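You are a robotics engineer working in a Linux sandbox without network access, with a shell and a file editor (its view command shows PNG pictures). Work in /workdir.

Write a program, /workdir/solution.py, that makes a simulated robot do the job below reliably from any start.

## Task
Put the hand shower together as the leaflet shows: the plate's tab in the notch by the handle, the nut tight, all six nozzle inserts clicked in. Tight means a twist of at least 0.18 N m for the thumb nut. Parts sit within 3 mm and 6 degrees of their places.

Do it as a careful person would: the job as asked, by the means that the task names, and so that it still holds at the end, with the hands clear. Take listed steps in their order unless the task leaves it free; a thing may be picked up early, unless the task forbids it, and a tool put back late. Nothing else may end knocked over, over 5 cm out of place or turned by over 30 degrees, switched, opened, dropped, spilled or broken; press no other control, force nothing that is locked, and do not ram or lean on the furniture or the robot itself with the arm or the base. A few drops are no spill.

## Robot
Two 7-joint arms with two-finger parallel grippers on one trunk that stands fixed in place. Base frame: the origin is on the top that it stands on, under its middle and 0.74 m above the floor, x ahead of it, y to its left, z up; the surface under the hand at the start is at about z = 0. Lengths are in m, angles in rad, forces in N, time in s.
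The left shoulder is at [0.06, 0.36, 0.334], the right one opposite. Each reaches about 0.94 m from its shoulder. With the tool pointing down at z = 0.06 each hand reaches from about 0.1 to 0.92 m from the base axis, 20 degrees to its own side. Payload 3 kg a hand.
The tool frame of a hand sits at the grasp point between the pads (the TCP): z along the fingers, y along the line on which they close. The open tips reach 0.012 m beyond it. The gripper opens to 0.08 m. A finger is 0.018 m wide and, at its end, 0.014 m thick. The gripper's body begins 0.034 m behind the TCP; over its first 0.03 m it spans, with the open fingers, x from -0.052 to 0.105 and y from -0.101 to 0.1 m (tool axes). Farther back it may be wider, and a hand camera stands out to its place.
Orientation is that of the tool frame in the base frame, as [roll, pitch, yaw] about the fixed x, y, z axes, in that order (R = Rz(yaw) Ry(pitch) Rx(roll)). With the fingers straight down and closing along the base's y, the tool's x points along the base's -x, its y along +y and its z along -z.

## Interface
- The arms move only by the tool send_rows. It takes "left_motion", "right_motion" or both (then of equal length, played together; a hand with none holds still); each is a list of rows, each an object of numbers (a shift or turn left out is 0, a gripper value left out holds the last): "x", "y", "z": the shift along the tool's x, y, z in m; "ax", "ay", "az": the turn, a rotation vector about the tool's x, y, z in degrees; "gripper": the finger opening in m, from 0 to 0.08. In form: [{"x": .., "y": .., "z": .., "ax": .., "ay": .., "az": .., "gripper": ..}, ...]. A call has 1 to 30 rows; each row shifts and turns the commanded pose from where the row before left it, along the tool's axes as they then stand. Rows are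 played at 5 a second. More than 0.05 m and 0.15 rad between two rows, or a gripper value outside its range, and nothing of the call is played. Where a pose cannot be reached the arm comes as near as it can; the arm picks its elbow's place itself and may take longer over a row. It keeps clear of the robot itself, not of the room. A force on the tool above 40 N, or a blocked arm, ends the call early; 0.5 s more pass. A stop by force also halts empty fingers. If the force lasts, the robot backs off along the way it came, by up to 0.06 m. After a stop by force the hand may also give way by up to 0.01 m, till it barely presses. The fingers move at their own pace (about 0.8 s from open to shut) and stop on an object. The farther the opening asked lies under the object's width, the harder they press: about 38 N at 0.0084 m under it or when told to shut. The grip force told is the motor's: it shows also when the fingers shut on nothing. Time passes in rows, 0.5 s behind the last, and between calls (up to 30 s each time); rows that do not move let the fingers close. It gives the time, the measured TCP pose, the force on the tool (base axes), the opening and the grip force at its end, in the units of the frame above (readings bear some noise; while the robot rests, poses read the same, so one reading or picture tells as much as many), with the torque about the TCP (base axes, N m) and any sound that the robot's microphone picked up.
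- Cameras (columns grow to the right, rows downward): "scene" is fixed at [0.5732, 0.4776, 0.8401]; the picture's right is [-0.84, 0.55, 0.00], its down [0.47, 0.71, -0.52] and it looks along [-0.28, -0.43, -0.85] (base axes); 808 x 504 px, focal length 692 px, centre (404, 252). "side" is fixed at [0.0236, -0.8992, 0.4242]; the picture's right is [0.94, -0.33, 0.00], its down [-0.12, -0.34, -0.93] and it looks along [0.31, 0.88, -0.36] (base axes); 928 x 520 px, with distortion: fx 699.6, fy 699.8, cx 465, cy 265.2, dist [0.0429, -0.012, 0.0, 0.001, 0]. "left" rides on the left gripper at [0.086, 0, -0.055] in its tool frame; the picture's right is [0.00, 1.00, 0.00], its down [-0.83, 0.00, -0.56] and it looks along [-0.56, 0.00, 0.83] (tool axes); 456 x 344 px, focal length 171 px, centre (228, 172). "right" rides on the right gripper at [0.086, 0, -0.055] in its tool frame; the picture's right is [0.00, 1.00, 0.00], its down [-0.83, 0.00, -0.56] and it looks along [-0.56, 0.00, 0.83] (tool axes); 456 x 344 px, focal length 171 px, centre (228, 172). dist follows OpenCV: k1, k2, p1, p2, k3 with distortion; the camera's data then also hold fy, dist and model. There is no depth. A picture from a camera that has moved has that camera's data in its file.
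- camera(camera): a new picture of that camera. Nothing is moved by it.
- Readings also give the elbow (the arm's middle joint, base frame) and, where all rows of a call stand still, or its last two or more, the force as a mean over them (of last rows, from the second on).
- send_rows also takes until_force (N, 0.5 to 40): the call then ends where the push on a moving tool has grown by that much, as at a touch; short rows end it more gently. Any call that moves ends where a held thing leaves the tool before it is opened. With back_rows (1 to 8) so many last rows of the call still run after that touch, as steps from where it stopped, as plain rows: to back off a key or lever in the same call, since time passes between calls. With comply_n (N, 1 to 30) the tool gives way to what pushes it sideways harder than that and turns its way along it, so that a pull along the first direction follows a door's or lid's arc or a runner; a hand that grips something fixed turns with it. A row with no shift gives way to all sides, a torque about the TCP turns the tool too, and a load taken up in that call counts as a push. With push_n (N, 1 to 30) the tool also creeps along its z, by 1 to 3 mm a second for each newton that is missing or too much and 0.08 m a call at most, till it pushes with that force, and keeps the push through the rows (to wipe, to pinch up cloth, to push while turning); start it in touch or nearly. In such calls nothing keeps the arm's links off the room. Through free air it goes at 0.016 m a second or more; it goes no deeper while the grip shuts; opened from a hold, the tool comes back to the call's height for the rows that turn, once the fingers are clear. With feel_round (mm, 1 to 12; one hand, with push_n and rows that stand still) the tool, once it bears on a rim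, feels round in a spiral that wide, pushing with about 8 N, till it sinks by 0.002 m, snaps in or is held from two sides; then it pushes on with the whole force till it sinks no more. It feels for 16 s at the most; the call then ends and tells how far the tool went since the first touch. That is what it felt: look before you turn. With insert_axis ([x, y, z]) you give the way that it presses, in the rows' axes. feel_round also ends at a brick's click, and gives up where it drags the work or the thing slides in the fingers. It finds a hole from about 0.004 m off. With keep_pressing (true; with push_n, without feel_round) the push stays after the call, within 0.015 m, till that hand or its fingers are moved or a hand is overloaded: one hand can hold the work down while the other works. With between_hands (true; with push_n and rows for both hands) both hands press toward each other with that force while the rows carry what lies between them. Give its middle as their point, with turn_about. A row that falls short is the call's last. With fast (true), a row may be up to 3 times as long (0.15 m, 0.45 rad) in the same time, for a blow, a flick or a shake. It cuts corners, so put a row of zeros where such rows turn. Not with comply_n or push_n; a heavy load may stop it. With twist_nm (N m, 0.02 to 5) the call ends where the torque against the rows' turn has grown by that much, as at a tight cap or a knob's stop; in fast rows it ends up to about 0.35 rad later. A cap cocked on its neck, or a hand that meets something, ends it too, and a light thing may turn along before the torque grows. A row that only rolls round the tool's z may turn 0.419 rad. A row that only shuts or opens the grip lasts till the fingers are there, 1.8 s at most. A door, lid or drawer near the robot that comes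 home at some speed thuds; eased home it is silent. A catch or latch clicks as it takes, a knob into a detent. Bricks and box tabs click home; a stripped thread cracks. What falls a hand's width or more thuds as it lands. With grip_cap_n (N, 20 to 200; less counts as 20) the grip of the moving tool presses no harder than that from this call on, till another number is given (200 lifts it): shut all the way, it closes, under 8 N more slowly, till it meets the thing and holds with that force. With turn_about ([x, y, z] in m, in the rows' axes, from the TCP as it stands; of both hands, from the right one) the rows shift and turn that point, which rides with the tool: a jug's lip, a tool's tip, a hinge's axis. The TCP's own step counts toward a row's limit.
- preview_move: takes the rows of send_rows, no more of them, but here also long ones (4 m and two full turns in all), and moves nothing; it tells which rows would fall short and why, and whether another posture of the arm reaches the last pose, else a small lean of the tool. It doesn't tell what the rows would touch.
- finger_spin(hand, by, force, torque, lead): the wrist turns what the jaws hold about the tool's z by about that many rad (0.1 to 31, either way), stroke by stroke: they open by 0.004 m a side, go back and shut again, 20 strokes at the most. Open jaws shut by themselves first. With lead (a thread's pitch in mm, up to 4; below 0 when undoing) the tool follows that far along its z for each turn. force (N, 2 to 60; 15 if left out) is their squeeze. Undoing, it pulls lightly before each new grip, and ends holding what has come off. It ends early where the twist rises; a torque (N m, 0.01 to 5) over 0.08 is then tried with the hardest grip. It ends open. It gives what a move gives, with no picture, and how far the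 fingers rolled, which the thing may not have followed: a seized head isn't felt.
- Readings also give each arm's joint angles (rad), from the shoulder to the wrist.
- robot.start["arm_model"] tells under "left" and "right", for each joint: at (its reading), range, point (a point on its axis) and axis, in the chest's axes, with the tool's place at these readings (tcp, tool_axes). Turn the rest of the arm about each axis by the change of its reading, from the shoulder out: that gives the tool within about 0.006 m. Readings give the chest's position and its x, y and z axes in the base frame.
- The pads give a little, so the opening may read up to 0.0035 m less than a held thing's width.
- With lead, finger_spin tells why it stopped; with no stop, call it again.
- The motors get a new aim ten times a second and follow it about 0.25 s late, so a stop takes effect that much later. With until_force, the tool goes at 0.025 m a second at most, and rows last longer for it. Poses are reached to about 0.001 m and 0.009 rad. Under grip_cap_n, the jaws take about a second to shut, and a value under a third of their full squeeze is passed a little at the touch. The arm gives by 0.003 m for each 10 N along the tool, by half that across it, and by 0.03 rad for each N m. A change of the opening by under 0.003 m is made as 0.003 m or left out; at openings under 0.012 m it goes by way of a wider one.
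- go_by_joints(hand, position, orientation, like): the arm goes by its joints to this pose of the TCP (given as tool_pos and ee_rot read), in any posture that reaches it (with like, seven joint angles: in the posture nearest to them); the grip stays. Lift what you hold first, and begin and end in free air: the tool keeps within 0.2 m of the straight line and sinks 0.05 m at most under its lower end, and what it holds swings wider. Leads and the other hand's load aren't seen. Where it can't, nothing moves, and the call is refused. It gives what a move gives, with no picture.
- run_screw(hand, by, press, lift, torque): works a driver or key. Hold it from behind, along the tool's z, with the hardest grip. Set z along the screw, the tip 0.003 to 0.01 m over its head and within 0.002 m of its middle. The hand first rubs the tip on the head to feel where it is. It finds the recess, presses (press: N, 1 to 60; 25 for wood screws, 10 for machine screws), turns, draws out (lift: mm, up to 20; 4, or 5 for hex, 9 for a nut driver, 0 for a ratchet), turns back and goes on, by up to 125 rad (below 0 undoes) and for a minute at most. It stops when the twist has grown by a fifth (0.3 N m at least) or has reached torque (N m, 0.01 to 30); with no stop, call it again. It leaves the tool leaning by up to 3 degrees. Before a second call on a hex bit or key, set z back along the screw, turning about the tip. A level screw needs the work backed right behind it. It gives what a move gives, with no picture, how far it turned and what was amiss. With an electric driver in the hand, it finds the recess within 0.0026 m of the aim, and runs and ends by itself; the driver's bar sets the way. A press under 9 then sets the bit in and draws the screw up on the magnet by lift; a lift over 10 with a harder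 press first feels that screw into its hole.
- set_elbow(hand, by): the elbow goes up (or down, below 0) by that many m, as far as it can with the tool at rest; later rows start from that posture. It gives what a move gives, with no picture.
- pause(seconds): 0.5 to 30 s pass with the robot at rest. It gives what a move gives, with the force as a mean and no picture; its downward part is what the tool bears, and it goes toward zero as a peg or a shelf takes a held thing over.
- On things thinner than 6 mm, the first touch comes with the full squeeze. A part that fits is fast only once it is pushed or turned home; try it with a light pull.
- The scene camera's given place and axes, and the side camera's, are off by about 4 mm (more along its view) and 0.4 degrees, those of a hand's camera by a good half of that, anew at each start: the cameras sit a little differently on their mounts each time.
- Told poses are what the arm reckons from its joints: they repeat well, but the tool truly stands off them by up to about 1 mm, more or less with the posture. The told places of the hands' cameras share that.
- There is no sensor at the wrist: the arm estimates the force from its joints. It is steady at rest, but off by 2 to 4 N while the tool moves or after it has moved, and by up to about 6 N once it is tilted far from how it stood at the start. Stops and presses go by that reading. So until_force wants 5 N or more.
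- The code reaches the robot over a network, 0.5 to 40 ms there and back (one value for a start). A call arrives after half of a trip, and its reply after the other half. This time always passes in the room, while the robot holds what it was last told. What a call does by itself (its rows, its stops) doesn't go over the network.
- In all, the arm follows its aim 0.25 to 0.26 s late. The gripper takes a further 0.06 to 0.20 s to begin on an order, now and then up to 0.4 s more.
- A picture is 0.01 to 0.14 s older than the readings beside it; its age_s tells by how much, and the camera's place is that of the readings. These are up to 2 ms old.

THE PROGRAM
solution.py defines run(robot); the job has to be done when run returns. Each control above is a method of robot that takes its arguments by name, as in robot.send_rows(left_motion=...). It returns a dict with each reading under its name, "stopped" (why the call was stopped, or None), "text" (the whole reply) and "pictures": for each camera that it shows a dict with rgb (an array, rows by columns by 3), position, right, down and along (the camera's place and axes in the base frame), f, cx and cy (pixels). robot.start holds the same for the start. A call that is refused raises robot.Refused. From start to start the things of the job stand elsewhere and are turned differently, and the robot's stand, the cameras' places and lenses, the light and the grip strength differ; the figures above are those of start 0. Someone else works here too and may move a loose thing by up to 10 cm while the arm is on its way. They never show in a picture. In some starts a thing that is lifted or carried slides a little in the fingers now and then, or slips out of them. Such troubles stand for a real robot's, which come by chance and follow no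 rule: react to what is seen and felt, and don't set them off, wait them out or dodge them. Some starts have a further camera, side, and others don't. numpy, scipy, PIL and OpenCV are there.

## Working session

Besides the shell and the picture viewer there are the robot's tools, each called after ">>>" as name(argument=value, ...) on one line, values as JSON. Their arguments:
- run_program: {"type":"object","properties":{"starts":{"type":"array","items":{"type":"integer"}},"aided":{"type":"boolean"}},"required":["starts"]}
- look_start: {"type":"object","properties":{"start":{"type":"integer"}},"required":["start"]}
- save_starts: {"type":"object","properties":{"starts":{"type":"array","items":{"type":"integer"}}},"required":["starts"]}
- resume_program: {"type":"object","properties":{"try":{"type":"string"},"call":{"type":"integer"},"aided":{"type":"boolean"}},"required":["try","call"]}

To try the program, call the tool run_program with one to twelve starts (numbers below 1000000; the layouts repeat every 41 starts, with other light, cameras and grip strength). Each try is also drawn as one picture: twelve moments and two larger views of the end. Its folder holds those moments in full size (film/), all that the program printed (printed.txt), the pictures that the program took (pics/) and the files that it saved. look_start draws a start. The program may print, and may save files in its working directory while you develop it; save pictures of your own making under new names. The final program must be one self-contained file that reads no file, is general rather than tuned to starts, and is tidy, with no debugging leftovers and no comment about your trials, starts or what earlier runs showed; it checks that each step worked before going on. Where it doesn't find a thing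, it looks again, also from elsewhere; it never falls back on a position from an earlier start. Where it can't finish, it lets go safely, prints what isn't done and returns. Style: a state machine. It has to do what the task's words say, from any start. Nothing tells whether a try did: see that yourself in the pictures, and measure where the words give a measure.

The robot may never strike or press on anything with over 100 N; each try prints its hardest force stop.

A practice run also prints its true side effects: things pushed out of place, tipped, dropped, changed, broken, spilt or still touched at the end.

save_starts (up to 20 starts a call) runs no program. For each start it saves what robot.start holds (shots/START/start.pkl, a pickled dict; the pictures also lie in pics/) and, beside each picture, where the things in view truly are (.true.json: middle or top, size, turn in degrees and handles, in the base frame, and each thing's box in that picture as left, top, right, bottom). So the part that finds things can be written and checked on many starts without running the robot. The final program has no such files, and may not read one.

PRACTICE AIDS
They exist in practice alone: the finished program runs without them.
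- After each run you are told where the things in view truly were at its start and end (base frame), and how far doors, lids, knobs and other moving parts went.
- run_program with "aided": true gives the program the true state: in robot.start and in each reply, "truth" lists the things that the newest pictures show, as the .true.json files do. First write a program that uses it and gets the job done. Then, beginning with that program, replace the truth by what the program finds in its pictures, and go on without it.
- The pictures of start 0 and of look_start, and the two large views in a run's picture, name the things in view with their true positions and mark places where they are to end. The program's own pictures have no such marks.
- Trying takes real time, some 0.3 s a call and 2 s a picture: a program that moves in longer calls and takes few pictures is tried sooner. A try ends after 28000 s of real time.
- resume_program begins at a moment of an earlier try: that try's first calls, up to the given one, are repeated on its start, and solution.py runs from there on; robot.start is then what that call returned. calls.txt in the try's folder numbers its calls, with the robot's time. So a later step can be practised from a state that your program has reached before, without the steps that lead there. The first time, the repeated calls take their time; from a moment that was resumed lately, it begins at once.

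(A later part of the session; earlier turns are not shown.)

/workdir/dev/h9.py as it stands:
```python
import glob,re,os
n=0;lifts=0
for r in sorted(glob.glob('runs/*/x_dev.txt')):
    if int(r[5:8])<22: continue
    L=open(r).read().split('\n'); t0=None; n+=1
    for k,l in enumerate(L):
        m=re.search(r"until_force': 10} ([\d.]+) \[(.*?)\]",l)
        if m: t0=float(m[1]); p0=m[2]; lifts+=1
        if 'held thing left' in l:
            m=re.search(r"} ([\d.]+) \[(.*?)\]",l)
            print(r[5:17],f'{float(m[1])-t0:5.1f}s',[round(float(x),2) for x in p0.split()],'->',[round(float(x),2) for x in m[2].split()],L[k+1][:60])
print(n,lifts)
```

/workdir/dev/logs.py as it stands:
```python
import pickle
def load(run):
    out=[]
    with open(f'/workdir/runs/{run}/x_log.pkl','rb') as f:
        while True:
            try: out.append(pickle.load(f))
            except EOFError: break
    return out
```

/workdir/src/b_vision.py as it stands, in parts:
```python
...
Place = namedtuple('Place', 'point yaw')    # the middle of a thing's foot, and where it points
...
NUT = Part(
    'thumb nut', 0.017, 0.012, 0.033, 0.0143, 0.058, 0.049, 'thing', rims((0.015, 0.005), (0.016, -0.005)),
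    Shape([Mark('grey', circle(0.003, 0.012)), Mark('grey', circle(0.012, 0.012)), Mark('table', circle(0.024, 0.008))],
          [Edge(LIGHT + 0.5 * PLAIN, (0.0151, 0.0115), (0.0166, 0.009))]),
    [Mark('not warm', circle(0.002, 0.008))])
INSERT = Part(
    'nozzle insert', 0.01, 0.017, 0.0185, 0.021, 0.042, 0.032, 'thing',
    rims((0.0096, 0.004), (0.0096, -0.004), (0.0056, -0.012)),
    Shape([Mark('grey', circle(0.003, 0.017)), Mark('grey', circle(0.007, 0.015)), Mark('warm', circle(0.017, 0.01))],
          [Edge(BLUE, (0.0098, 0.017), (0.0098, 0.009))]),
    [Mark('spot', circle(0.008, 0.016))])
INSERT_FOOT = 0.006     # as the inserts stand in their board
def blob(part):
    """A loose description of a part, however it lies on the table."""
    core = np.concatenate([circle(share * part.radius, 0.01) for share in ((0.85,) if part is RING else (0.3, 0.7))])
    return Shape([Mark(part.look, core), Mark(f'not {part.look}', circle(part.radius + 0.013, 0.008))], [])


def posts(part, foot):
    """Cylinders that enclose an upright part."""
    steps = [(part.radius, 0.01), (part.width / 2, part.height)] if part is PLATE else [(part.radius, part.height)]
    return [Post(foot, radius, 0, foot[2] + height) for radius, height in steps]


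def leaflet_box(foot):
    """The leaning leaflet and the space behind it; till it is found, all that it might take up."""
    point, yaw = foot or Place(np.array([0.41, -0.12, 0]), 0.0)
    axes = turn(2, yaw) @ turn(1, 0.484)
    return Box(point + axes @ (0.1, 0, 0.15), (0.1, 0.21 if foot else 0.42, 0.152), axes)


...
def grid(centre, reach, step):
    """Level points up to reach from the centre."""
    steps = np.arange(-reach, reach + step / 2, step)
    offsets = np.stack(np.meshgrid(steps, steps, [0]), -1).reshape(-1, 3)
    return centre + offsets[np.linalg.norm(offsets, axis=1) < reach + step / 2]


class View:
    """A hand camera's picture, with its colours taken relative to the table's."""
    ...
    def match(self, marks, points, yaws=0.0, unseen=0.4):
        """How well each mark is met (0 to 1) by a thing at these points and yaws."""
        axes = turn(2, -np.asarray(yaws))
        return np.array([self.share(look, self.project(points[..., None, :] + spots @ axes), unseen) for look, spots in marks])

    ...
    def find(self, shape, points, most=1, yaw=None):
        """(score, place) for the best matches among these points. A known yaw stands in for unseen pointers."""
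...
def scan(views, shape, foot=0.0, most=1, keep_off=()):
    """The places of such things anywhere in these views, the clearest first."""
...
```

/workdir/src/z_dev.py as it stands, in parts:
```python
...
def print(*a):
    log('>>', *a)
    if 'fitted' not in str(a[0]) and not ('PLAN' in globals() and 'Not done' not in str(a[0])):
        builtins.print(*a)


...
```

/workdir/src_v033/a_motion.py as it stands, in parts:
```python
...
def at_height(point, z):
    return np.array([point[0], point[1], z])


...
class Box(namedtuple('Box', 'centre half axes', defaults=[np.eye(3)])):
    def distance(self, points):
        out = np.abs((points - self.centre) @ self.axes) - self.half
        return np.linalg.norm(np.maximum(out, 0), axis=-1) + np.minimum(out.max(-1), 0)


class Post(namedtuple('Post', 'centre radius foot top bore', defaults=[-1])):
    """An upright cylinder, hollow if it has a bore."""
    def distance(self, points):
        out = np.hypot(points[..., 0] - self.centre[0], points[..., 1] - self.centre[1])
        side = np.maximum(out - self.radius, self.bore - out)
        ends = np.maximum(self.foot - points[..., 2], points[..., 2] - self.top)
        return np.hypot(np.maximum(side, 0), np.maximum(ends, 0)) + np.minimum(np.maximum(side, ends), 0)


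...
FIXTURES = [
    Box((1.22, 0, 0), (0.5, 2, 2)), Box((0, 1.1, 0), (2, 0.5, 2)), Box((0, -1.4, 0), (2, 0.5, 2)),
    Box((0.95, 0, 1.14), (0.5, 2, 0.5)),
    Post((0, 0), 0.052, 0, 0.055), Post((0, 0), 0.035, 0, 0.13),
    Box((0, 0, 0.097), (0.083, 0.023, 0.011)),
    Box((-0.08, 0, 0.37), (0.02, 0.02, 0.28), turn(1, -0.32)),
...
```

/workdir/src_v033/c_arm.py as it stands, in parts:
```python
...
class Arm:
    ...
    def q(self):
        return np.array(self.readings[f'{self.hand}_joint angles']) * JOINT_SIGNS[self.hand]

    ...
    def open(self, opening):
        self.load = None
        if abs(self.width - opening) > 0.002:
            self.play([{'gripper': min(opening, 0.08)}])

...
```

>>> run_program(starts=[71,72,74,76,77,78,79,80,81,82,84,86])

```text
start 71: the program ran to its end; ended at 597 s after 486 calls; force stops 0; side effects: none; picture: runs/035_start71/film.png
truly, at the start (base frame, m): shower body middle [0.197, -0.095, 0.028], turned -84.0 degrees; flow disc middle [0.209, 0.144, 0.005], turned -97.0 degrees; rotor middle [0.077, 0.098, 0.006], turned -117.0 degrees; face plate middle [0.364, 0.154, 0.01], turned -31.0 degrees; spray ring middle [0.207, 0.264, 0.004], turned -117.0 degrees; nozzle insert middle [0.349, -0.225, 0.015], turned -90.0 degrees; nozzle insert middle [0.349, -0.28, 0.015], turned -90.0 degrees; nozzle insert middle [0.349, -0.335, 0.015], turned -90.0 degrees; nozzle insert middle [0.401, -0.225, 0.015], turned -90.0 degrees; nozzle insert middle [0.401, -0.28, 0.015], turned -90.0 degrees; nozzle insert middle [0.401, -0.335, 0.015], turned -90.0 degrees; thumb nut middle [0.257, -0.306, 0.006], turned -70.0 degrees; leaflet middle [0.595, -0.089, 0.133], turned -90.0 degrees
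truly, at the end (base frame, m): shower body middle [0.266, 0.043, 0.028], turned -120.0 degrees; flow disc middle [0.303, 0.107, 0.017], turned -28.0 degrees; rotor middle [0.303, 0.107, 0.027], turned -64.0 degrees; face plate middle [0.301, 0.104, 0.04], turned -121.0 degrees; spray ring middle [0.304, 0.107, 0.044], turned -103.0 degrees; nozzle insert middle [0.336, 0.125, 0.041], turned -136.0 degrees; nozzle insert middle [0.302, 0.069, 0.041], turned 76.0 degrees; nozzle insert middle [0.271, 0.126, 0.041], turned -134.0 degrees; nozzle insert middle [0.304, 0.145, 0.041], turned -15.0 degrees; nozzle insert middle [0.336, 0.087, 0.041], turned -1.0 degrees; nozzle insert middle [0.27, 0.088, 0.041], turned -31.0 degrees; thumb nut middle [0.302, 0.107, 0.055], turned 85.0 degrees
flow disc fitted
rotor fitted
face plate fitted
spray ring fitted
thumb nut fitted
nozzle insert fitted
nozzle insert fitted
nozzle insert fitted
nozzle insert fitted
nozzle insert fitted
nozzle insert fitted
The hand shower is put together.

start 72: the program ran to its end; ended at 568 s after 455 calls; force stops 0; side effects: none; picture: runs/035_start72/film.png
truly, at the start (base frame, m): shower body middle [0.207, -0.247, 0.028], turned -90.0 degrees; flow disc middle [0.148, -0.025, 0.005], turned -104.0 degrees; rotor middle [0.232, 0.023, 0.006], turned -83.0 degrees; face plate middle [0.334, -0.001, 0.01], turned -82.0 degrees; spray ring middle [0.333, 0.142, 0.004], turned -118.0 degrees; nozzle insert middle [0.349, -0.375, 0.015], turned -90.0 degrees; nozzle insert middle [0.349, -0.43, 0.015], turned -90.0 degrees; nozzle insert middle [0.349, -0.485, 0.015], turned -90.0 degrees; nozzle insert middle [0.401, -0.375, 0.015], turned -90.0 degrees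; nozzle insert middle [0.401, -0.43, 0.015], turned -90.0 degrees; nozzle insert middle [0.401, -0.485, 0.015], turned -90.0 degrees; thumb nut middle [0.13, -0.454, 0.006], turned -122.0 degrees; leaflet middle [0.568, -0.159, 0.133], turned -90.0 degrees
truly, at the end (base frame, m): shower body middle [0.294, 0.043, 0.028], turned -103.0 degrees; rotor middle [0.31, 0.115, 0.027], turned -142.0 degrees; face plate middle [0.31, 0.112, 0.04], turned -103.0 degrees; spray ring middle [0.31, 0.115, 0.044], turned 180.0 degrees; nozzle insert middle [0.321, 0.079, 0.041], turned 75.0 degrees; nozzle insert middle [0.284, 0.087, 0.041], turned 136.0 degrees; nozzle insert middle [0.337, 0.143, 0.041], turned -74.0 degrees; nozzle insert middle [0.347, 0.106, 0.041], turned 31.0 degrees; nozzle insert middle [0.273, 0.124, 0.041], turned 33.0 degrees; nozzle insert middle [0.3, 0.151, 0.041], turned 17.0 degrees; thumb nut middle [0.31, 0.115, 0.055], turned 140.0 degrees
flow disc fitted
rotor fitted
face plate fitted
spray ring fitted
thumb nut fitted
nozzle insert fitted
nozzle insert fitted
nozzle insert fitted
nozzle insert fitted
nozzle insert fitted
nozzle insert fitted
The hand shower is put together.

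start 74: the program ran to its end; ended at 577 s after 451 calls; force stops 0; side effects: none; picture: runs/035_start74/film.png
truly, at the start (base frame, m): shower body middle [0.229, -0.266, 0.028], turned -91.0 degrees; flow disc middle [0.186, -0.044, 0.005], turned -70.0 degrees; rotor middle [0.274, -0.042, 0.006], turned -75.0 degrees; face plate middle [0.378, -0.048, 0.01], turned -81.0 degrees; spray ring middle [0.221, 0.075, 0.004], turned -54.0 degrees; nozzle insert middle [0.349, -0.425, 0.015], turned -90.0 degrees; nozzle insert middle [0.349, -0.48, 0.015], turned -90.0 degrees; nozzle insert middle [0.349, -0.535, 0.015], turned -90.0 degrees; nozzle insert middle [0.401, -0.425, 0.015], turned -90.0 degrees; nozzle insert middle [0.401, -0.48, 0.015], turned -90.0 degrees; nozzle insert middle [0.401, -0.535, 0.015], turned -90.0 degrees; thumb nut middle [0.227, -0.524, 0.006], turned -107.0 degrees; leaflet middle [0.592, -0.263, 0.133], turned -86.0 degrees
truly, at the end (base frame, m): shower body middle [0.286, 0.045, 0.028], turned -103.0 degrees; flow disc middle [0.302, 0.116, 0.017], turned -128.0 degrees; rotor middle [0.302, 0.115, 0.027], turned -134.0 degrees; face plate middle [0.302, 0.113, 0.04], turned -103.0 degrees; spray ring middle [0.303, 0.117, 0.044], turned -114.0 degrees; nozzle insert middle [0.314, 0.08, 0.041], turned 107.0 degrees; nozzle insert middle [0.265, 0.125, 0.041], turned 32.0 degrees; nozzle insert middle [0.328, 0.144, 0.041], turned -58.0 degrees; nozzle insert middle [0.34, 0.108, 0.041], turned 32.0 degrees; nozzle insert middle [0.277, 0.088, 0.041], turned -73.0 degrees; nozzle insert middle [0.291, 0.153, 0.041], turned 18.0 degrees; thumb nut middle [0.302, 0.116, 0.055], turned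 127.0 degrees
flow disc fitted
rotor fitted
face plate fitted
spray ring fitted
thumb nut fitted
nozzle insert fitted
nozzle insert fitted
nozzle insert fitted
nozzle insert fitted
nozzle insert fitted
nozzle insert fitted
The hand shower is put together.

start 76: the program ran to its end; ended at 753 s after 560 calls; force stops 0; side effects: none; picture: runs/035_start76/film.png
truly, at the start (base frame, m): shower body middle [0.24, -0.282, 0.028], turned -80.0 degrees; flow disc middle [0.09, -0.178, 0.005], turned -110.0 degrees; rotor middle [0.181, -0.019, 0.006], turned -53.0 degrees; face plate middle [0.352, -0.028, 0.01], turned -92.0 degrees; spray ring middle [0.223, 0.154, 0.004], turned -53.0 degrees; nozzle insert middle [0.349, -0.425, 0.015], turned -90.0 degrees; nozzle insert middle [0.349, -0.48, 0.015], turned -90.0 degrees; nozzle insert middle [0.349, -0.535, 0.015], turned -90.0 degrees; nozzle insert middle [0.401, -0.425, 0.015], turned -90.0 degrees; nozzle insert middle [0.401, -0.48, 0.015], turned -90.0 degrees; nozzle insert middle [0.401, -0.535, 0.015], turned -90.0 degrees; thumb nut middle [0.153, -0.499, 0.006], turned -57.0 degrees; leaflet middle [0.565, -0.233, 0.133], turned -86.0 degrees
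truly, at the end (base frame, m): shower body middle [0.281, 0.043, 0.028], turned -107.0 degrees; rotor middle [0.302, 0.113, 0.027], turned -125.0 degrees; face plate middle [0.301, 0.11, 0.04], turned -107.0 degrees; spray ring middle [0.302, 0.114, 0.044], turned -85.0 degrees; nozzle insert middle [0.338, 0.102, 0.041], turned -107.0 degrees; nozzle insert middle [0.266, 0.125, 0.041], turned 41.0 degrees; nozzle insert middle [0.294, 0.151, 0.041], turned 12.0 degrees; nozzle insert middle [0.31, 0.076, 0.041], turned -20.0 degrees; nozzle insert middle [0.274, 0.088, 0.041], turned -45.0 degrees; nozzle insert middle [0.33, 0.139, 0.041], turned -62.0 degrees; thumb nut middle [0.302, 0.113, 0.055], turned -142.0 degrees
flow disc fitted
rotor fitted
face plate fitted
put_on_stud: the spray ring left the fingers
the spray ring is not in its place
spray ring fitted
thumb nut fitted
nozzle insert fitted
nozzle insert fitted
nozzle insert fitted
nozzle insert fitted
nozzle insert fitted
put_in_hole: the nozzle insert left the fingers
the nozzle insert is not in its place
nozzle insert fitted
The hand shower is put together.

start 77: the program ran to its end; ended at 632 s after 473 calls; force stops 0; side effects: none; picture: runs/035_start77/film.png
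truly, at the start (base frame, m): shower body middle [0.221, -0.272, 0.028], turned -76.0 degrees; flow disc middle [0.138, -0.067, 0.005], turned -72.0 degrees; rotor middle [0.278, 0.02, 0.006], turned -106.0 degrees; face plate middle [0.381, -0.014, 0.01], turned -93.0 degrees; spray ring middle [0.278, 0.089, 0.004], turned -105.0 degrees; nozzle insert middle [0.349, -0.425, 0.015], turned -90.0 degrees; nozzle insert middle [0.349, -0.48, 0.015], turned -90.0 degrees; nozzle insert middle [0.349, -0.535, 0.015], turned -90.0 degrees; nozzle insert middle [0.401, -0.425, 0.015], turned -90.0 degrees; nozzle insert middle [0.401, -0.48, 0.015], turned -90.0 degrees; nozzle insert middle [0.401, -0.535, 0.015], turned -90.0 degrees; thumb nut middle [0.134, -0.469, 0.006], turned -114.0 degrees; leaflet middle [0.61, -0.149, 0.133], turned -87.0 degrees
truly, at the end (base frame, m): shower body middle [0.28, 0.041, 0.028], turned -105.0 degrees; flow disc middle [0.299, 0.112, 0.017], turned -116.0 degrees; rotor middle [0.299, 0.112, 0.027], turned -164.0 degrees; face plate middle [0.298, 0.109, 0.04], turned -105.0 degrees; spray ring middle [0.299, 0.113, 0.044], turned 178.0 degrees; nozzle insert middle [0.309, 0.076, 0.041], turned 92.0 degrees; nozzle insert middle [0.262, 0.122, 0.041], turned -1.0 degrees; nozzle insert middle [0.326, 0.14, 0.041], turned -57.0 degrees; nozzle insert middle [0.336, 0.103, 0.041], turned 75.0 degrees; nozzle insert middle [0.272, 0.085, 0.041], turned -75.0 degrees; nozzle insert middle [0.289, 0.149, 0.041], turned 16.0 degrees; thumb nut middle [0.299, 0.112, 0.055], turned 164.0 degrees
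flow disc fitted
rotor fitted
face plate fitted
spray ring fitted
thumb nut fitted
nozzle insert fitted
nozzle insert fitted
nozzle insert fitted
nozzle insert fitted
nozzle insert fitted
nozzle insert fitted
The hand shower is put together.

start 78: the program ran to its end; ended at 1302 s after 912 calls; force stops 0; side effects: none; picture: runs/035_start78/film.png
truly, at the start (base frame, m): shower body middle [0.244, -0.297, 0.028], turned -84.0 degrees; flow disc middle [0.14, -0.106, 0.005], turned -92.0 degrees; rotor middle [0.209, -0.022, 0.006], turned -110.0 degrees; face plate middle [0.351, 0.044, 0.01], turned -74.0 degrees; spray ring middle [0.136, 0.186, 0.004], turned -67.0 degrees; nozzle insert middle [0.349, -0.375, 0.015], turned -90.0 degrees; nozzle insert middle [0.349, -0.43, 0.015], turned -90.0 degrees; nozzle insert middle [0.349, -0.485, 0.015], turned -90.0 degrees; nozzle insert middle [0.401, -0.375, 0.015], turned -90.0 degrees; nozzle insert middle [0.401, -0.43, 0.015], turned -90.0 degrees; nozzle insert middle [0.401, -0.485, 0.015], turned -90.0 degrees; thumb nut middle [0.142, -0.473, 0.006], turned -78.0 degrees; leaflet middle [0.56, -0.206, 0.133], turned -93.0 degrees
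truly, at the end (base frame, m): shower body middle [0.288, 0.036, 0.028], turned -100.0 degrees; face plate middle [0.3, 0.105, 0.04], turned -101.0 degrees; spray ring middle [0.301, 0.11, 0.044], turned -97.0 degrees; nozzle insert middle [0.349, -0.375, 0.015], turned -90.0 degrees; nozzle insert middle [0.349, -0.43, 0.015], turned -90.0 degrees; nozzle insert middle [0.349, -0.485, 0.015], turned -90.0 degrees; nozzle insert middle [0.401, -0.375, 0.015], turned -90.0 degrees; nozzle insert middle [0.401, -0.43, 0.015], turned -90.0 degrees; nozzle insert middle [0.401, -0.485, 0.015], turned -90.0 degrees; thumb nut middle [0.15, -0.512, 0.006], turned -23.0 degrees
flow disc fitted
rotor fitted
face plate fitted
spray ring fitted
set_down: the thumb nut left the fingers
the thumb nut is not in its place
the thumb nut is not in its place
the thumb nut is not in its place
the thumb nut is not in its place
the thumb nut is not in its place
the thumb nut is not in its place
the thumb nut is not in its place
the thumb nut is not in its place
the thumb nut is not in its place
the thumb nut is not in its place
the thumb nut is not in its place
the thumb nut is not in its place
the thumb nut is not in its place
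the thumb nut is not in its place
the thumb nut is not in its place
Not done: thumb nut, nozzle insert, nozzle insert, nozzle insert, nozzle insert, nozzle insert, nozzle insert

start 79: the program ran to its end; ended at 674 s after 513 calls; force stops 0; side effects: none; picture: runs/035_start79/film.png
truly, at the start (base frame, m): shower body middle [0.223, -0.29, 0.028], turned -81.0 degrees; flow disc middle [0.166, -0.012, 0.005], turned -80.0 degrees; rotor middle [0.081, 0.048, 0.006], turned -101.0 degrees; face plate middle [0.347, 0.044, 0.01], turned -66.0 degrees; spray ring middle [0.231, 0.095, 0.004], turned -107.0 degrees; nozzle insert middle [0.349, -0.375, 0.015], turned -90.0 degrees; nozzle insert middle [0.349, -0.43, 0.015], turned -90.0 degrees; nozzle insert middle [0.349, -0.485, 0.015], turned -90.0 degrees; nozzle insert middle [0.401, -0.375, 0.015], turned -90.0 degrees; nozzle insert middle [0.401, -0.43, 0.015], turned -90.0 degrees; nozzle insert middle [0.401, -0.485, 0.015], turned -90.0 degrees; thumb nut middle [0.202, -0.495, 0.006], turned -82.0 degrees; leaflet middle [0.545, -0.073, 0.133], turned -93.0 degrees
truly, at the end (base frame, m): shower body middle [0.286, 0.046, 0.028], turned -102.0 degrees; rotor middle [0.301, 0.117, 0.027], turned 56.0 degrees; face plate middle [0.3, 0.115, 0.04], turned -102.0 degrees; spray ring middle [0.301, 0.118, 0.044], turned -75.0 degrees; nozzle insert middle [0.313, 0.082, 0.041], turned 78.0 degrees; nozzle insert middle [0.338, 0.111, 0.041], turned -102.0 degrees; nozzle insert middle [0.289, 0.154, 0.041], turned 32.0 degrees; nozzle insert middle [0.326, 0.147, 0.041], turned -86.0 degrees; nozzle insert middle [0.276, 0.09, 0.041], turned 48.0 degrees; nozzle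 insert middle [0.264, 0.126, 0.041], turned 64.0 degrees; thumb nut middle [0.301, 0.118, 0.055], turned 132.0 degrees
flow disc fitted
rotor fitted
face plate fitted
spray ring fitted
thumb nut fitted
nozzle insert fitted
nozzle insert fitted
nozzle insert fitted
nozzle insert fitted
nozzle insert fitted
nozzle insert fitted
The hand shower is put together.

start 80: the program ran to its end; ended at 724 s after 565 calls; force stops 0; side effects: none; picture: runs/035_start80/film.png
truly, at the start (base frame, m): shower body middle [0.231, -0.274, 0.028], turned -98.0 degrees; flow disc middle [0.163, -0.075, 0.005], turned -103.0 degrees; rotor middle [0.092, 0.046, 0.006], turned -58.0 degrees; face plate middle [0.347, -0.018, 0.01], turned -65.0 degrees; spray ring middle [0.199, 0.073, 0.004], turned -99.0 degrees; nozzle insert middle [0.349, -0.375, 0.015], turned -90.0 degrees; nozzle insert middle [0.349, -0.43, 0.015], turned -90.0 degrees; nozzle insert middle [0.349, -0.485, 0.015], turned -90.0 degrees; nozzle insert middle [0.401, -0.375, 0.015], turned -90.0 degrees; nozzle insert middle [0.401, -0.43, 0.015], turned -90.0 degrees; nozzle insert middle [0.401, -0.485, 0.015], turned -90.0 degrees; thumb nut middle [0.166, -0.458, 0.006], turned -76.0 degrees; leaflet middle [0.583, -0.095, 0.133], turned -80.0 degrees
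truly, at the end (base frame, m): shower body middle [0.283, 0.039, 0.028], turned -103.0 degrees; flow disc middle [0.3, 0.111, 0.017], turned -101.0 degrees; face plate middle [0.299, 0.107, 0.04], turned -104.0 degrees; spray ring middle [0.301, 0.111, 0.044], turned -74.0 degrees; nozzle insert middle [0.311, 0.074, 0.041], turned 93.0 degrees; nozzle insert middle [0.29, 0.147, 0.041], turned -171.0 degrees; nozzle insert middle [0.263, 0.12, 0.041], turned 41.0 degrees; nozzle insert middle [0.337, 0.101, 0.041], turned -69.0 degrees; nozzle insert middle [0.326, 0.138, 0.041], turned 4.0 degrees; nozzle insert middle [0.274, 0.083, 0.041], turned -75.0 degrees; thumb nut middle [0.3, 0.11, 0.055], turned -99.0 degrees
put_on_stud: the flow disc left the fingers
the flow disc is not in its place
pick: no grip on the flow disc: the fingers are 0.000 apart
pick: the flow disc is no longer there
flow disc fitted
set_down: the rotor left the fingers
the rotor is not in its place
rotor fitted
face plate fitted
spray ring fitted
thumb nut fitted
nozzle insert fitted
nozzle insert fitted
nozzle insert fitted
nozzle insert fitted
nozzle insert fitted
nozzle insert fitted
The hand shower is put together.

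start 81: the program ran to its end; ended at 699 s after 542 calls; force stops 0; side effects: none; picture: runs/035_start81/film.png
truly, at the start (base frame, m): shower body middle [0.203, -0.268, 0.028], turned -85.0 degrees; flow disc middle [0.179, -0.07, 0.005], turned -69.0 degrees; rotor middle [0.124, 0.027, 0.006], turned -125.0 degrees; face plate middle [0.347, 0.031, 0.01], turned -85.0 degrees; spray ring middle [0.144, 0.136, 0.004], turned -128.0 degrees; nozzle insert middle [0.299, -0.375, 0.015], turned -90.0 degrees; nozzle insert middle [0.299, -0.43, 0.015], turned -90.0 degrees; nozzle insert middle [0.299, -0.485, 0.015], turned -90.0 degrees; nozzle insert middle [0.351, -0.375, 0.015], turned -90.0 degrees; nozzle insert middle [0.351, -0.43, 0.015], turned -90.0 degrees; nozzle insert middle [0.351, -0.485, 0.015], turned -90.0 degrees; thumb nut middle [0.145, -0.53, 0.006], turned -93.0 degrees; leaflet middle [0.536, -0.245, 0.133], turned -94.0 degrees
truly, at the end (base frame, m): shower body middle [0.282, 0.045, 0.028], turned -108.0 degrees; flow disc middle [0.304, 0.115, 0.017], turned -121.0 degrees; rotor middle [0.304, 0.115, 0.027], turned -112.0 degrees; face plate middle [0.303, 0.111, 0.04], turned -107.0 degrees; spray ring middle [0.305, 0.115, 0.044], turned 140.0 degrees; nozzle insert middle [0.313, 0.078, 0.041], turned 71.0 degrees; nozzle insert middle [0.268, 0.126, 0.041], turned -93.0 degrees; nozzle insert middle [0.332, 0.14, 0.041], turned 76.0 degrees; nozzle insert middle [0.341, 0.103, 0.041], turned 119.0 degrees; nozzle insert middle [0.276, 0.089, 0.041], turned 153.0 degrees; nozzle insert middle [0.296, 0.152, 0.041], turned -3.0 degrees; thumb nut middle [0.304, 0.114, 0.055], turned -120.0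 degrees
flow disc fitted
put_on_stud: the rotor left the fingers
the rotor is not in its place
rotor fitted
face plate fitted
spray ring fitted
thumb nut fitted
nozzle insert fitted
nozzle insert fitted
nozzle insert fitted
nozzle insert fitted
nozzle insert fitted
nozzle insert fitted
The hand shower is put together.

start 82: the program ran to its end; ended at 789 s after 632 calls; force stops 1, the hardest at 40 N; side effects: none; picture: runs/035_start82/film.png
truly, at the start (base frame, m): shower body middle [0.19, -0.091, 0.028], turned -67.0 degrees; flow disc middle [0.197, 0.118, 0.005], turned -68.0 degrees; rotor middle [0.099, 0.207, 0.006], turned -75.0 degrees; face plate middle [0.346, 0.177, 0.01], turned -63.0 degrees; spray ring middle [0.336, 0.31, 0.004], turned -118.0 degrees; nozzle insert middle [0.349, -0.225, 0.015], turned -90.0 degrees; nozzle insert middle [0.349, -0.28, 0.015], turned -90.0 degrees; nozzle insert middle [0.349, -0.335, 0.015], turned -90.0 degrees; nozzle insert middle [0.401, -0.225, 0.015], turned -90.0 degrees; nozzle insert middle [0.401, -0.28, 0.015], turned -90.0 degrees; nozzle insert middle [0.401, -0.335, 0.015], turned -90.0 degrees; thumb nut middle [0.255, -0.373, 0.006], turned -75.0 degrees; leaflet middle [0.561, -0.108, 0.133], turned -85.0 degrees
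truly, at the end (base frame, m): shower body middle [0.259, 0.058, 0.028], turned -126.0 degrees; flow disc middle [0.303, 0.117, 0.017], turned -48.0 degrees; rotor middle [0.303, 0.116, 0.027], turned -69.0 degrees; face plate middle [0.301, 0.114, 0.04], turned -127.0 degrees; spray ring middle [0.303, 0.117, 0.044], turned -30.0 degrees; nozzle insert middle [0.308, 0.155, 0.041], turned -128.0 degrees; nozzle insert middle [0.299, 0.08, 0.041], turned 87.0 degrees; nozzle insert middle [0.273, 0.14, 0.041], turned -139.0 degrees; nozzle insert middle [0.338, 0.132, 0.041], turned -22.0 degrees; nozzle insert middle [0.334, 0.095, 0.041], turned -17.0 degrees; nozzle insert middle [0.268, 0.102, 0.041], turned -22.0 degrees; thumb nut middle [0.303, 0.117, 0.055], turned 124.0 degrees
flow disc fitted
rotor fitted
the face plate left the fingers
the face plate is not in its place
pick: no grip on the face plate: the fingers are 0.000 apart
pick: the face plate is no longer there
face plate fitted
spray ring fitted
thumb nut fitted
nozzle insert fitted
the nozzle insert left the fingers
the nozzle insert is not in its place
the nozzle insert lay tilted by 180 degrees
nozzle insert fitted
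nozzle insert fitted
nozzle insert fitted
nozzle insert fitted
nozzle insert fitted
The hand shower is put together.

start 84: the program ran to its end; ended at 646 s after 513 calls; force stops 0; side effects: none; picture: runs/035_start84/film.png
truly, at the start (base frame, m): shower body middle [0.203, -0.208, 0.028], turned -90.0 degrees; flow disc middle [0.205, 0.03, 0.005], turned -102.0 degrees; rotor middle [0.113, 0.091, 0.006], turned -90.0 degrees; face plate middle [0.339, 0.073, 0.01], turned -102.0 degrees; spray ring middle [0.396, 0.209, 0.004], turned -98.0 degrees; nozzle insert middle [0.349, -0.325, 0.015], turned -90.0 degrees; nozzle insert middle [0.349, -0.38, 0.015], turned -90.0 degrees; nozzle insert middle [0.349, -0.435, 0.015], turned -90.0 degrees; nozzle insert middle [0.401, -0.325, 0.015], turned -90.0 degrees; nozzle insert middle [0.401, -0.38, 0.015], turned -90.0 degrees; nozzle insert middle [0.401, -0.435, 0.015], turned -90.0 degrees; thumb nut middle [0.213, -0.471, 0.006], turned -109.0 degrees; leaflet middle [0.602, -0.083, 0.133], turned -93.0 degrees
truly, at the end (base frame, m): shower body middle [0.276, 0.046, 0.028], turned -110.0 degrees; flow disc middle [0.302, 0.114, 0.017], turned -122.0 degrees; rotor middle [0.302, 0.114, 0.027], turned -6.0 degrees; face plate middle [0.3, 0.111, 0.04], turned -110.0 degrees; spray ring middle [0.302, 0.115, 0.044], turned -80.0 degrees; nozzle insert middle [0.33, 0.139, 0.041], turned 115.0 degrees; nozzle insert middle [0.308, 0.077, 0.041], turned 87.0 degrees; nozzle insert middle [0.266, 0.127, 0.041], turned -107.0 degrees; nozzle insert middle [0.295, 0.152, 0.041], turned -49.0 degrees; nozzle insert middle [0.337, 0.102, 0.041], turned -5.0 degrees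; nozzle insert middle [0.273, 0.09, 0.041], turned 41.0 degrees; thumb nut middle [0.302, 0.114, 0.055], turned -165.0 degrees
flow disc fitted
rotor fitted
face plate fitted
put_on_stud: the spray ring left the fingers
the spray ring is not in its place
spray ring fitted
thumb nut fitted
nozzle insert fitted
nozzle insert fitted
nozzle insert fitted
nozzle insert fitted
nozzle insert fitted
nozzle insert fitted
The hand shower is put together.

start 86: the program ran to its end; ended at 618 s after 473 calls; force stops 0; side effects: none; picture: runs/035_start86/film.png
truly, at the start (base frame, m): shower body middle [0.253, -0.334, 0.028], turned -90.0 degrees; flow disc middle [0.142, -0.063, 0.005], turned -60.0 degrees; rotor middle [0.182, 0.027, 0.006], turned -76.0 degrees; face plate middle [0.353, -0.034, 0.01], turned -56.0 degrees; spray ring middle [0.269, 0.098, 0.004], turned -114.0 degrees; nozzle insert middle [0.349, -0.425, 0.015], turned -90.0 degrees; nozzle insert middle [0.349, -0.48, 0.015], turned -90.0 degrees; nozzle insert middle [0.349, -0.535, 0.015], turned -90.0 degrees; nozzle insert middle [0.401, -0.425, 0.015], turned -90.0 degrees; nozzle insert middle [0.401, -0.48, 0.015], turned -90.0 degrees; nozzle insert middle [0.401, -0.535, 0.015], turned -90.0 degrees; thumb nut middle [0.147, -0.51, 0.006], turned -108.0 degrees; leaflet middle [0.604, -0.224, 0.133], turned -91.0 degrees
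truly, at the end (base frame, m): shower body middle [0.297, 0.037, 0.028], turned -97.0 degrees; flow disc middle [0.307, 0.109, 0.017], turned -98.0 degrees; rotor middle [0.306, 0.109, 0.027], turned -158.0 degrees; face plate middle [0.306, 0.106, 0.04], turned -98.0 degrees; spray ring middle [0.307, 0.108, 0.044], turned 137.0 degrees; nozzle insert middle [0.321, 0.074, 0.041], turned 112.0 degrees; nozzle insert middle [0.269, 0.114, 0.041], turned 36.0 degrees; nozzle insert middle [0.33, 0.139, 0.041], turned -7.0 degrees; nozzle insert middle [0.344, 0.104, 0.041], turned -99.0 degrees; nozzle insert middle [0.283, 0.079, 0.041], turned -68.0 degrees; nozzle insert middle [0.293, 0.144, 0.041], turned 36.0 degrees; thumb nut middle [0.306, 0.109, 0.055], turned -139.0 degrees
flow disc fitted
rotor fitted
face plate fitted
spray ring fitted
thumb nut fitted
nozzle insert fitted
nozzle insert fitted
nozzle insert fitted
nozzle insert fitted
nozzle insert fitted
nozzle insert fitted
The hand shower is put together.
```

```bash
cd /workdir; cp solution.py sol_v035.py; cp -r src src_v035; ls runs/035_start78 runs/035_start78/pics | head -20; ls runs/035_start78/pics | wc -l; grep -n "" runs/035_start78/calls.txt | sed -n '150,260p' | cut -c1-110 | awk 'NR%1==0' | grep -E "camera|stop" | head -50
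```

```text
runs/035_start78:
calls.txt
film
film.png
pics
printed.txt
solution.py

runs/035_start78/pics:
000_left.json
000_left.png
000_right.json
000_right.png
000_scene.json
000_scene.png
000_side.json
000_side.png
008_left.json
008_left.png
010_left.json
542
152:152 179.3 s camera
154:154 180.5 s camera
158:158 186.9 s camera
162:162 192.7 s camera
164:164 194.4 s camera
166:166 195.6 s camera
168:168 197.3 s camera
170:170 198.9 s camera
173:173 202.9 s camera
177:177 209.3 s camera
183:183 218.3 s camera
194:194 234.7 s camera
197:197 238.0 s camera
199:199 240.0 s camera
203:203 246.3 s camera
205:205 248.7 s camera
207:207 250.3 s camera
211:211 256.2 s camera
214:214 260.0 s camera
219:219 268.2 s camera
221:221 269.7 s camera
224:224 276.1 s camera
227:227 280.0 s camera
232:232 288.7 s camera
234:234 290.6 s camera
238:238 298.5 s camera
240:240 300.2 s camera
242:242 302.2 s camera
247:247 310.5 s camera
250:250 313.7 s camera
252:252 319.4 s camera
254:254 321.6 s camera
256:256 323.8 s camera
258:258 325.5 s camera
```

```bash
cd /workdir; cat dev/mont.py; cat dev/resume.py; sed -n 1,8p runs/035_start78/calls.txt
```

```text
import sys
from PIL import Image, ImageDraw
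# usage: mont.py out cols scale [rot] files...
out,cols,sc,rot=sys.argv[1],int(sys.argv[2]),float(sys.argv[3]),int(sys.argv[4])
ims=[Image.open(f).convert('RGB') for f in sys.argv[5:]]
ims=[i.rotate(rot,expand=True) for i in ims]
ims=[i.resize((int(i.width*sc),int(i.height*sc)),Image.BICUBIC) for i in ims]
w=max(i.width for i in ims);h=max(i.height for i in ims)
W=Image.new('RGB',(w*cols,h*((len(ims)+cols-1)//cols)))
for k,i in enumerate(ims):
    ImageDraw.Draw(i).text((3,3),sys.argv[5+k].split('/')[-1],fill=(255,255,0))
    W.paste(i,((k%cols)*w,(k//cols)*h))
W.save(out)
# resume.py run 'pattern' [k]  -> src/t_state.py, prints the call number
import sys,re; sys.path.insert(0,'/workdir/dev')
from vis import *
run,pat=sys.argv[1:3];k=int(sys.argv[3]) if len(sys.argv)>3 else 0
line=[l for l in open(f'/workdir/runs/{run}/x_dev.txt') if l.startswith('== '+pat)][k]
t=float(re.search(r't=([\d.]+)',line).group(1))
calls=[l.split() for l in open(f'/workdir/runs/{run}/calls.txt')]
n=max(int(c[0]) for c in calls if float(c[1])<=t+.01)
L=logs.load(run);E=[e for e in L if e['t']<=t];N=[e for e in L if e['t']>t][0]
M={h:([e['mount'] for e in L if e['hand']==h and e['t']<=N['t']] or [np.zeros(6)])[-1].tolist() for h in('left','right')}
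leaf=[p for e in L for p in true_places(e['truth'],'leaflet')][0]
places={}
for name,P in PARTS.items():
    for e in L:
        if e['t']>t: break
        f=[p for p in true_places(e['truth'],name) if p.point[2]<.008]
        if name=='nozzle insert':
            if len(f)>len(places.get(name,[])) or len(f)==N['left']: places[name]=f
        elif true_places(e['truth'],name): places[name]=f
pl={n:[(p.point.tolist(),float(p.yaw)) for p in v] for n,v in places.items()}
open('/workdir/src/t_state.py','w').write(f'''

def restore(job):
    job.left.mount, job.right.mount = np.array({M['left']}), np.array({M['right']})
    job.leaflet = Place(np.array({leaf.point.tolist()}), {leaf.yaw})
    job.head = Place(np.array({N['head'][0].tolist()}), {N['head'][1]})
    job.to_fit = job.to_fit[-{N['left']}:]
    job.empty_holes = {N['empty']}
    job.arm = job.{E[-1]['hand']}
    for part in set(job.to_fit):
        job.places[part] = [Place(np.array(p), y) for p, y in {pl}.get(part.name, [])]
    job.start = job.{pat.split()[0]}


def run(robot):
    global JOB
    if 'arm_model' not in robot.start:
        robot.start['arm_model'] = ARM_MODEL
    install(robot)
    JOB = Job(robot)
    restore(JOB)
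    tamper(JOB)
    JOB.run()
''')
print(line.strip(),'call',n,{k:len(v) for k,v in pl.items()})
1 1.3 s send_rows
2 3.0 s send_rows
3 3.7 s send_rows
4 4.4 s send_rows
5 5.7 s go_by_joints
6 8.2 s go_by_joints
7 8.2 s camera
8 9.6 s go_by_joints
```

```bash
cd /workdir; ls runs/035_start78/pics/*.png | sed -n '30,75p' | xargs -n1 basename | tr '\n' ' '; python3 - <<'E'
import json,glob
for f in sorted(glob.glob('/workdir/runs/035_start78/pics/*_right.json'))[8:45]:
    d=json.load(open(f)); print(f.split('/')[-1][:3], [round(x,2) for x in d['position']], end=' | ')
E
```

```text
186_right.png 190_right.png 192_right.png 194_right.png 197_right.png 199_right.png 202_right.png 207_right.png 213_right.png 226_right.png 229_right.png 231_right.png 235_right.png 238_right.png 240_right.png 244_right.png 247_right.png 253_right.png 255_right.png 259_right.png 262_right.png 267_right.png 269_right.png 274_right.png 276_right.png 278_right.png 284_right.png 287_right.png 289_right.png 291_right.png 293_right.png 295_right.png 299_right.png 303_right.png 306_right.png 312_right.png 314_right.png 316_right.png 320_right.png 324_right.png 326_right.png 329_right.png 332_right.png 334_right.png 339_right.png 341_right.png 199 [0.28, -0.25, 0.27] | 202 [0.33, -0.2, 0.27] | 207 [0.3, -0.61, 0.27] | 213 [0.2, -0.58, 0.13] | 226 [0.3, 0.07, 0.19] | 229 [0.39, 0.13, 0.27] | 231 [0.22, -0.02, 0.27] | 235 [0.35, -0.08, 0.27] | 238 [0.41, -0.4, 0.27] | 240 [0.27, -0.62, 0.27] | 244 [0.44, -0.36, 0.15] | 247 [0.34, -0.28, 0.15] | 253 [0.3, -0.42, 0.15] | 255 [0.36, -0.44, 0.15] | 259 [0.43, -0.37, 0.15] | 262 [0.31, -0.32, 0.15] | 267 [0.29, -0.45, 0.15] | 269 [0.37, -0.47, 0.15] | 274 [0.34, 0.1, 0.19] | 276 [0.4, 0.14, 0.19] | 278 [0.3, 0.22, 0.19] | 284 [0.2, 0.08, 0.19] | 287 [0.3, 0.0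, 0.19] | 289 [0.31, 0.07, 0.19] | 291 [0.25, 0.13, 0.28] | 293 [0.3, -0.02, 0.27] | 295 [0.34, -0.24, 0.27] | 299 [0.42, -0.66, 0.28] | 303 [0.42, -0.41, 0.15] | 306 [0.3, -0.34, 0.15] | 312 [0.29, -0.47, 0.15] | 314 [0.38, -0.48, 0.15] | 316 [0.48, -0.41, 0.15] | 320 [0.4, -0.33, 0.15] | 324 [0.33, -0.45, 0.15] | 326 [0.4, -0.49, 0.15] | 329 [0.32, 0.08, 0.2] | 
```

```bash
cd /workdir/runs/035_start78/pics; python3 /workdir/dev/mont.py /workdir/dev/m.png 3 1 0 207_right.png 213_right.png 238_right.png 240_right.png 295_right.png 299_right.png
```

```text
(no output)
```

View /workdir/dev/m.png

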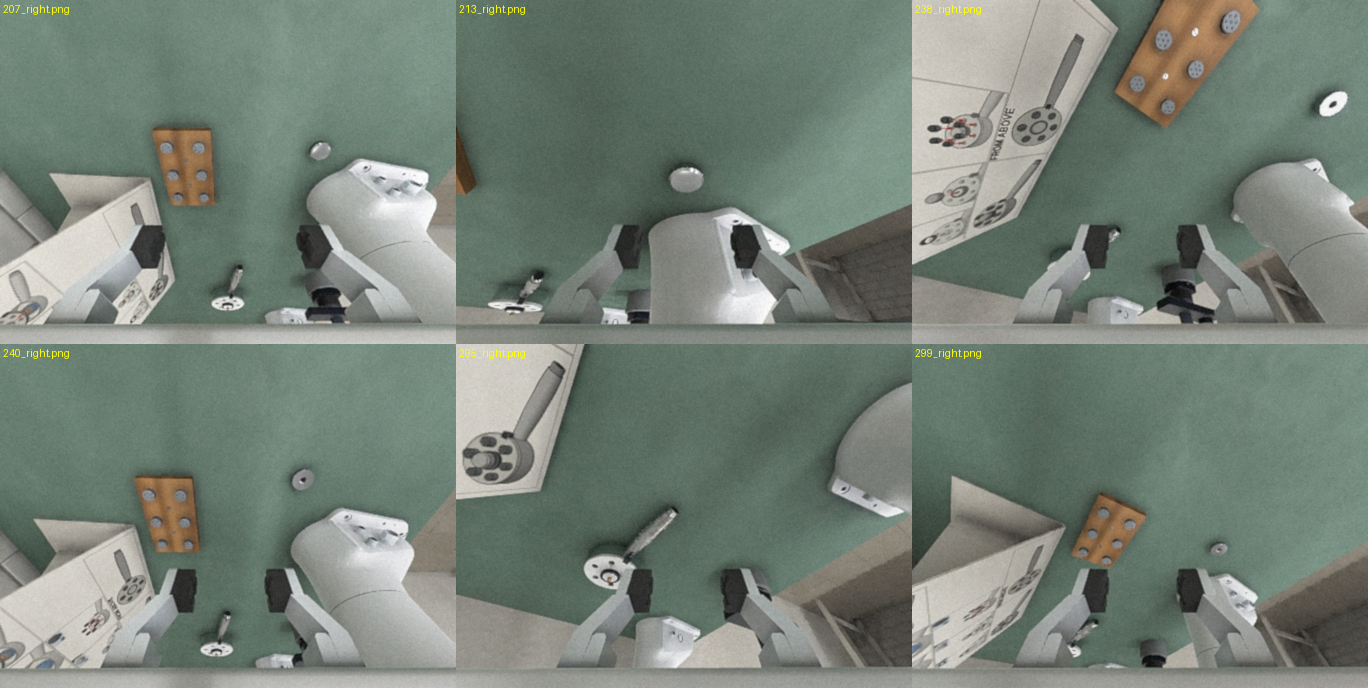

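```bash
cd /workdir; cat dev/vis.py | head -50; cat runs/035_start78/pics/238_right.json | head -c 600
```

```text
import sys,time; sys.path.insert(0,'/workdir/dev')
import logs
exec(compile(''.join(open(f'/workdir/src/{f}.py').read() for f in ('a_motion','b_vision')),'sol','exec'))
from geo import save
np.set_printoptions(precision=2,suppress=True,linewidth=200)
HEAD_SHAPE=plate_shape(.04,range(6),HANDLE)
PARTS={p.name:p for p in(DISC,ROTOR,PLATE,RING,NUT,INSERT)}
def true_places(T,name):
    out=[]
    for t in T or []:
        if t['name']==name:
            yaw=np.radians(t['yaw']);back={'shower body':.073,'face plate':.0035}.get(name,0)
            p=at_height(np.array(t['centre'])-back*ray(yaw),t['foot_top_z'][0])
            if name=='leaflet': yaw+=np.pi/2;p=p-.0965*ray(yaw)
            out.append(Place(p,yaw))
    return out
def mounts(L,verbose=False):
    M={}
    for h,name,shape in(('left','face plate',PLATE.shape),('right','shower body',HEAD_SHAPE)):
        E=[e for e in L if e['hand']==h and e['stack'][0]=='calibrate'][-4:]
        M[h]=np.zeros(6)
        if len(E)<4: continue
        t=[p for e in E for p in true_places(e['truth'],name)][-1];pl=Place(at_height(t.point,0),t.yaw);V=[]
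        for e in E:
            v=View(e['pic'],M[h]);p=sight(v,shape,pl,.03)
            if not p: print('no plate',h,e['n']);continue
            V.append(v);M[h],pl=fit_mount(V,shape,[pl]*(len(V)-1)+[p])
        if verbose: print(h,M[h][:3]*1e3,np.degrees(M[h][3:]),'err',(pl.point-t.point)*1e3,round(np.degrees(wrap(pl.yaw-t.yaw)),1),np.array([np.median(abs(v.misses(v.outline(shape.edges,pl,2),pl))) for v in V]),np.array([(v.refine(shape.edges,pl).point-pl.point)[:2]*1e3 for v in V]).ravel())
    return M
def down_axes(e):
    d=np.array(e['pic']['along'])*[1,1,0];d/=np.linalg.norm(d);return np.array([d,np.cross(UP,d)])
RUNS=['022_start0','022_start7','022_start13','022_start22','019_start1']
{"position": [0.414, -0.4018, 0.2746], "right": [-0.8258, -0.564, 0.0001], "down": [-0.4659, 0.6822, 0.5636], "along": [-0.3179, 0.4654, -0.8261], "f": 171.3, "cx": 228.0, "cy": 172.0, "age_s": 0.028}
```

```bash
cd /workdir; cat >> dev/vis.py <<'E'
def pic_view(run,n,hand='right',mount=np.zeros(6)):
    import json
    from PIL import Image
    f=f'/workdir/runs/{run}/pics/{n:03d}_{hand}'
    d=json.load(open(f+'.json'));d={k:np.array(v) if isinstance(v,list) else v for k,v in d.items()}
    d['rgb']=np.array(Image.open(f+'.png').convert('RGB'))
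    return View(d,mount)
E
cat > dev/k1.py <<'E'
from vis import *
R='035_start78'
V0=[pic_view(R,n) for n in (194,197,199,202,207)]
ins=scan(V0,INSERT.shape,INSERT_FOOT,6);print([p.point[:2]*1e3 for p in ins])
keep=FIXTURES+[leaflet_box(Place(np.array([.465,-.2,0]),-.05))]+[p for q in ins for p in posts(INSERT,q.point)]+[Post(np.array([.06,-.36,0]),.114,0,.1)]
for n in (229,231,235,238,240,295,299):
    v=pic_view(R,n)
    pts=grid(at_height(v.picture['position'],0),.33,.003)
    for o in keep: pts=pts[o.distance(pts)>.006]
    print(n,[(round(s,2),(p.point[:2]*1e3).round()) for s,p in v.find(blob(NUT),pts,3)], v.match(blob(NUT).marks,np.array([.15,-.512,0])))
E
cd dev; python3 k1.py
```

```text
[array([ 350.69, -378.25]), array([ 403.34, -378.22]), array([ 348.48, -482.06]), array([ 401.15, -481.87]), array([ 348.47, -426.51]), array([ 400.98, -426.57])]
229 [(np.float32(0.57), array([343., 123.])), (np.float32(0.56), array([118., 315.]))] [0.4 0.4]
231 [(np.float32(0.88), array([270., -66.])), (np.float32(0.78), array([291.,  33.])), (np.float32(0.73), array([282.,  -9.]))] [0.4 0.4]
235 [(np.float32(0.88), array([264., -75.])), (np.float32(0.74), array([276.,  -9.])), (np.float32(0.73), array([270., -42.]))] [0.4 0.4]
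238 [(np.float32(1.0), array([ 141., -516.])), (np.float32(0.57), array([ 336., -372.]))] [1. 1.]
240 [(np.float32(1.0), array([ 146., -514.])), (np.float32(0.75), array([ 347., -361.])), (np.float32(0.73), array([ 404., -361.]))] [1. 1.]
295 [(np.float32(0.85), array([265., -62.])), (np.float32(0.73), array([271., -35.])), (np.float32(0.73), array([277.,   1.]))] [0.4 0.4]
299 [(np.float32(0.83), array([ 145., -516.])), (np.float32(0.66), array([ 343., -411.])), (np.float32(0.65), array([ 397., -411.]))] [0.99 0.83]
```

```bash
cd /workdir; python3 dev/h9.py 2>&1 | cut -c1-200 | tail -30; cat dev/g2.py
```

```text
023_start13/   2.8s [0.3, 0.05, 0.02] -> [0.3, 0.05, 0.09] >> the face plate left the fingers
023_start2/x 239.9s [0.11, 0.09, 0.01] -> [0.22, -0.11, 0.08] >> put_on_stud: the rotor left the fingers
024_start8/x   5.5s [0.45, -0.38, 0.03] -> [0.35, 0.14, 0.15] >> put_in_hole: the nozzle insert left the fingers
026_start8/x   7.0s [0.45, -0.38, 0.03] -> [0.47, -0.17, 0.12]       note right send_rows {'until_force': 10} 325.0 [ 0.398
028_start9/x   5.3s [0.4, 0.2, 0.02] -> [0.45, 0.2, 0.08] >> set_down: the stray insert left the fingers
028_start9/x   2.5s [0.4, -0.38, 0.03] -> [0.4, -0.38, 0.09] >> the stray insert left the fingers
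028_start9/x   2.4s [0.39, 0.05, 0.01] -> [0.39, 0.05, 0.09] >> the stray insert left the fingers
029_start18/   4.3s [0.12, -0.17, 0.01] -> [0.2, -0.17, 0.11] >> put_on_stud: the flow disc left the fingers
031_start12/   5.8s [0.41, 0.18, 0.01] -> [0.35, -0.06, 0.1] >> put_on_stud: the flow disc left the fingers
033_start31/   3.8s [0.33, 0.0, 0.02] -> [0.33, 0.0, 0.09] >> the face plate left the fingers
033_start31/   3.1s [0.46, 0.21, 0.02] -> [0.46, 0.21, 0.03] >> the face plate left the fingers
033_start33/   4.3s [0.19, -0.04, 0.01] -> [0.19, -0.04, 0.09] >> the flow disc left the fingers
033_start33/   5.5s [0.4, -0.43, 0.03] -> [0.48, -0.23, 0.11] >> put_in_hole: the nozzle insert left the fingers
033_start35/   5.1s [0.35, -0.54, 0.03] -> [0.46, -0.4, 0.13] >> put_in_hole: the nozzle insert left the fingers
033_start36/   6.5s [0.38, -0.01, 0.02] -> [0.25, -0.11, 0.14] >> put_on_stud: the face plate left the fingers
033_start36/   2.4s [0.38, 0.19, 0.02] -> [0.38, 0.19, 0.03] >> the face plate left the fingers
034_start30/   9.9s [0.13, 0.07, 0.01] -> [0.25, -0.08, 0.15] >> put_on_stud: the flow disc left the fingers
034_start30/   3.4s [0.36, 0.16, 0.02] -> [0.36, 0.16, 0.04] >> the face plate left the fingers
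034_start37/  11.1s [0.14, -0.48, 0.02] -> [0.45, 0.22, 0.12] >> set_down: the thumb nut left the fingers
034_start38/   7.6s [0.4, 0.21, 0.02] -> [0.3, 0.24, 0.08] >> set_down_stray: the thumb nut left the fingers
52 745
import sys; sys.path.insert(0,'/workdir/dev')
from vis import *
# g2.py run:n,n,n run:n ... [part]
ims=[]
for a in sys.argv[2:]:
    run,ns=a.split(':');L=logs.load(run)
    for n in map(int,ns.split(',')):
        e=L[n]; print(n,e['t'],e['stack'][:2],(e['pose'][0]*1e3).round(),e['width'],[(np.round(t['centre'],3).tolist(),round(t['tilt'])) for t in e['truth'] or [] if t['name'].endswith(sys.argv[1])][:2])
        ims.append(cv2.resize(e['pic']['rgb'][:230,108:348],None,fx=1.6,fy=1.6,interpolation=cv2.INTER_CUBIC))
from PIL import Image
while len(ims)%4: ims.append(ims[0]*0)
Image.fromarray(np.vstack([np.hstack(ims[k:k+4]) for k in range(0,len(ims),4)])).save('dev/m.png')
```

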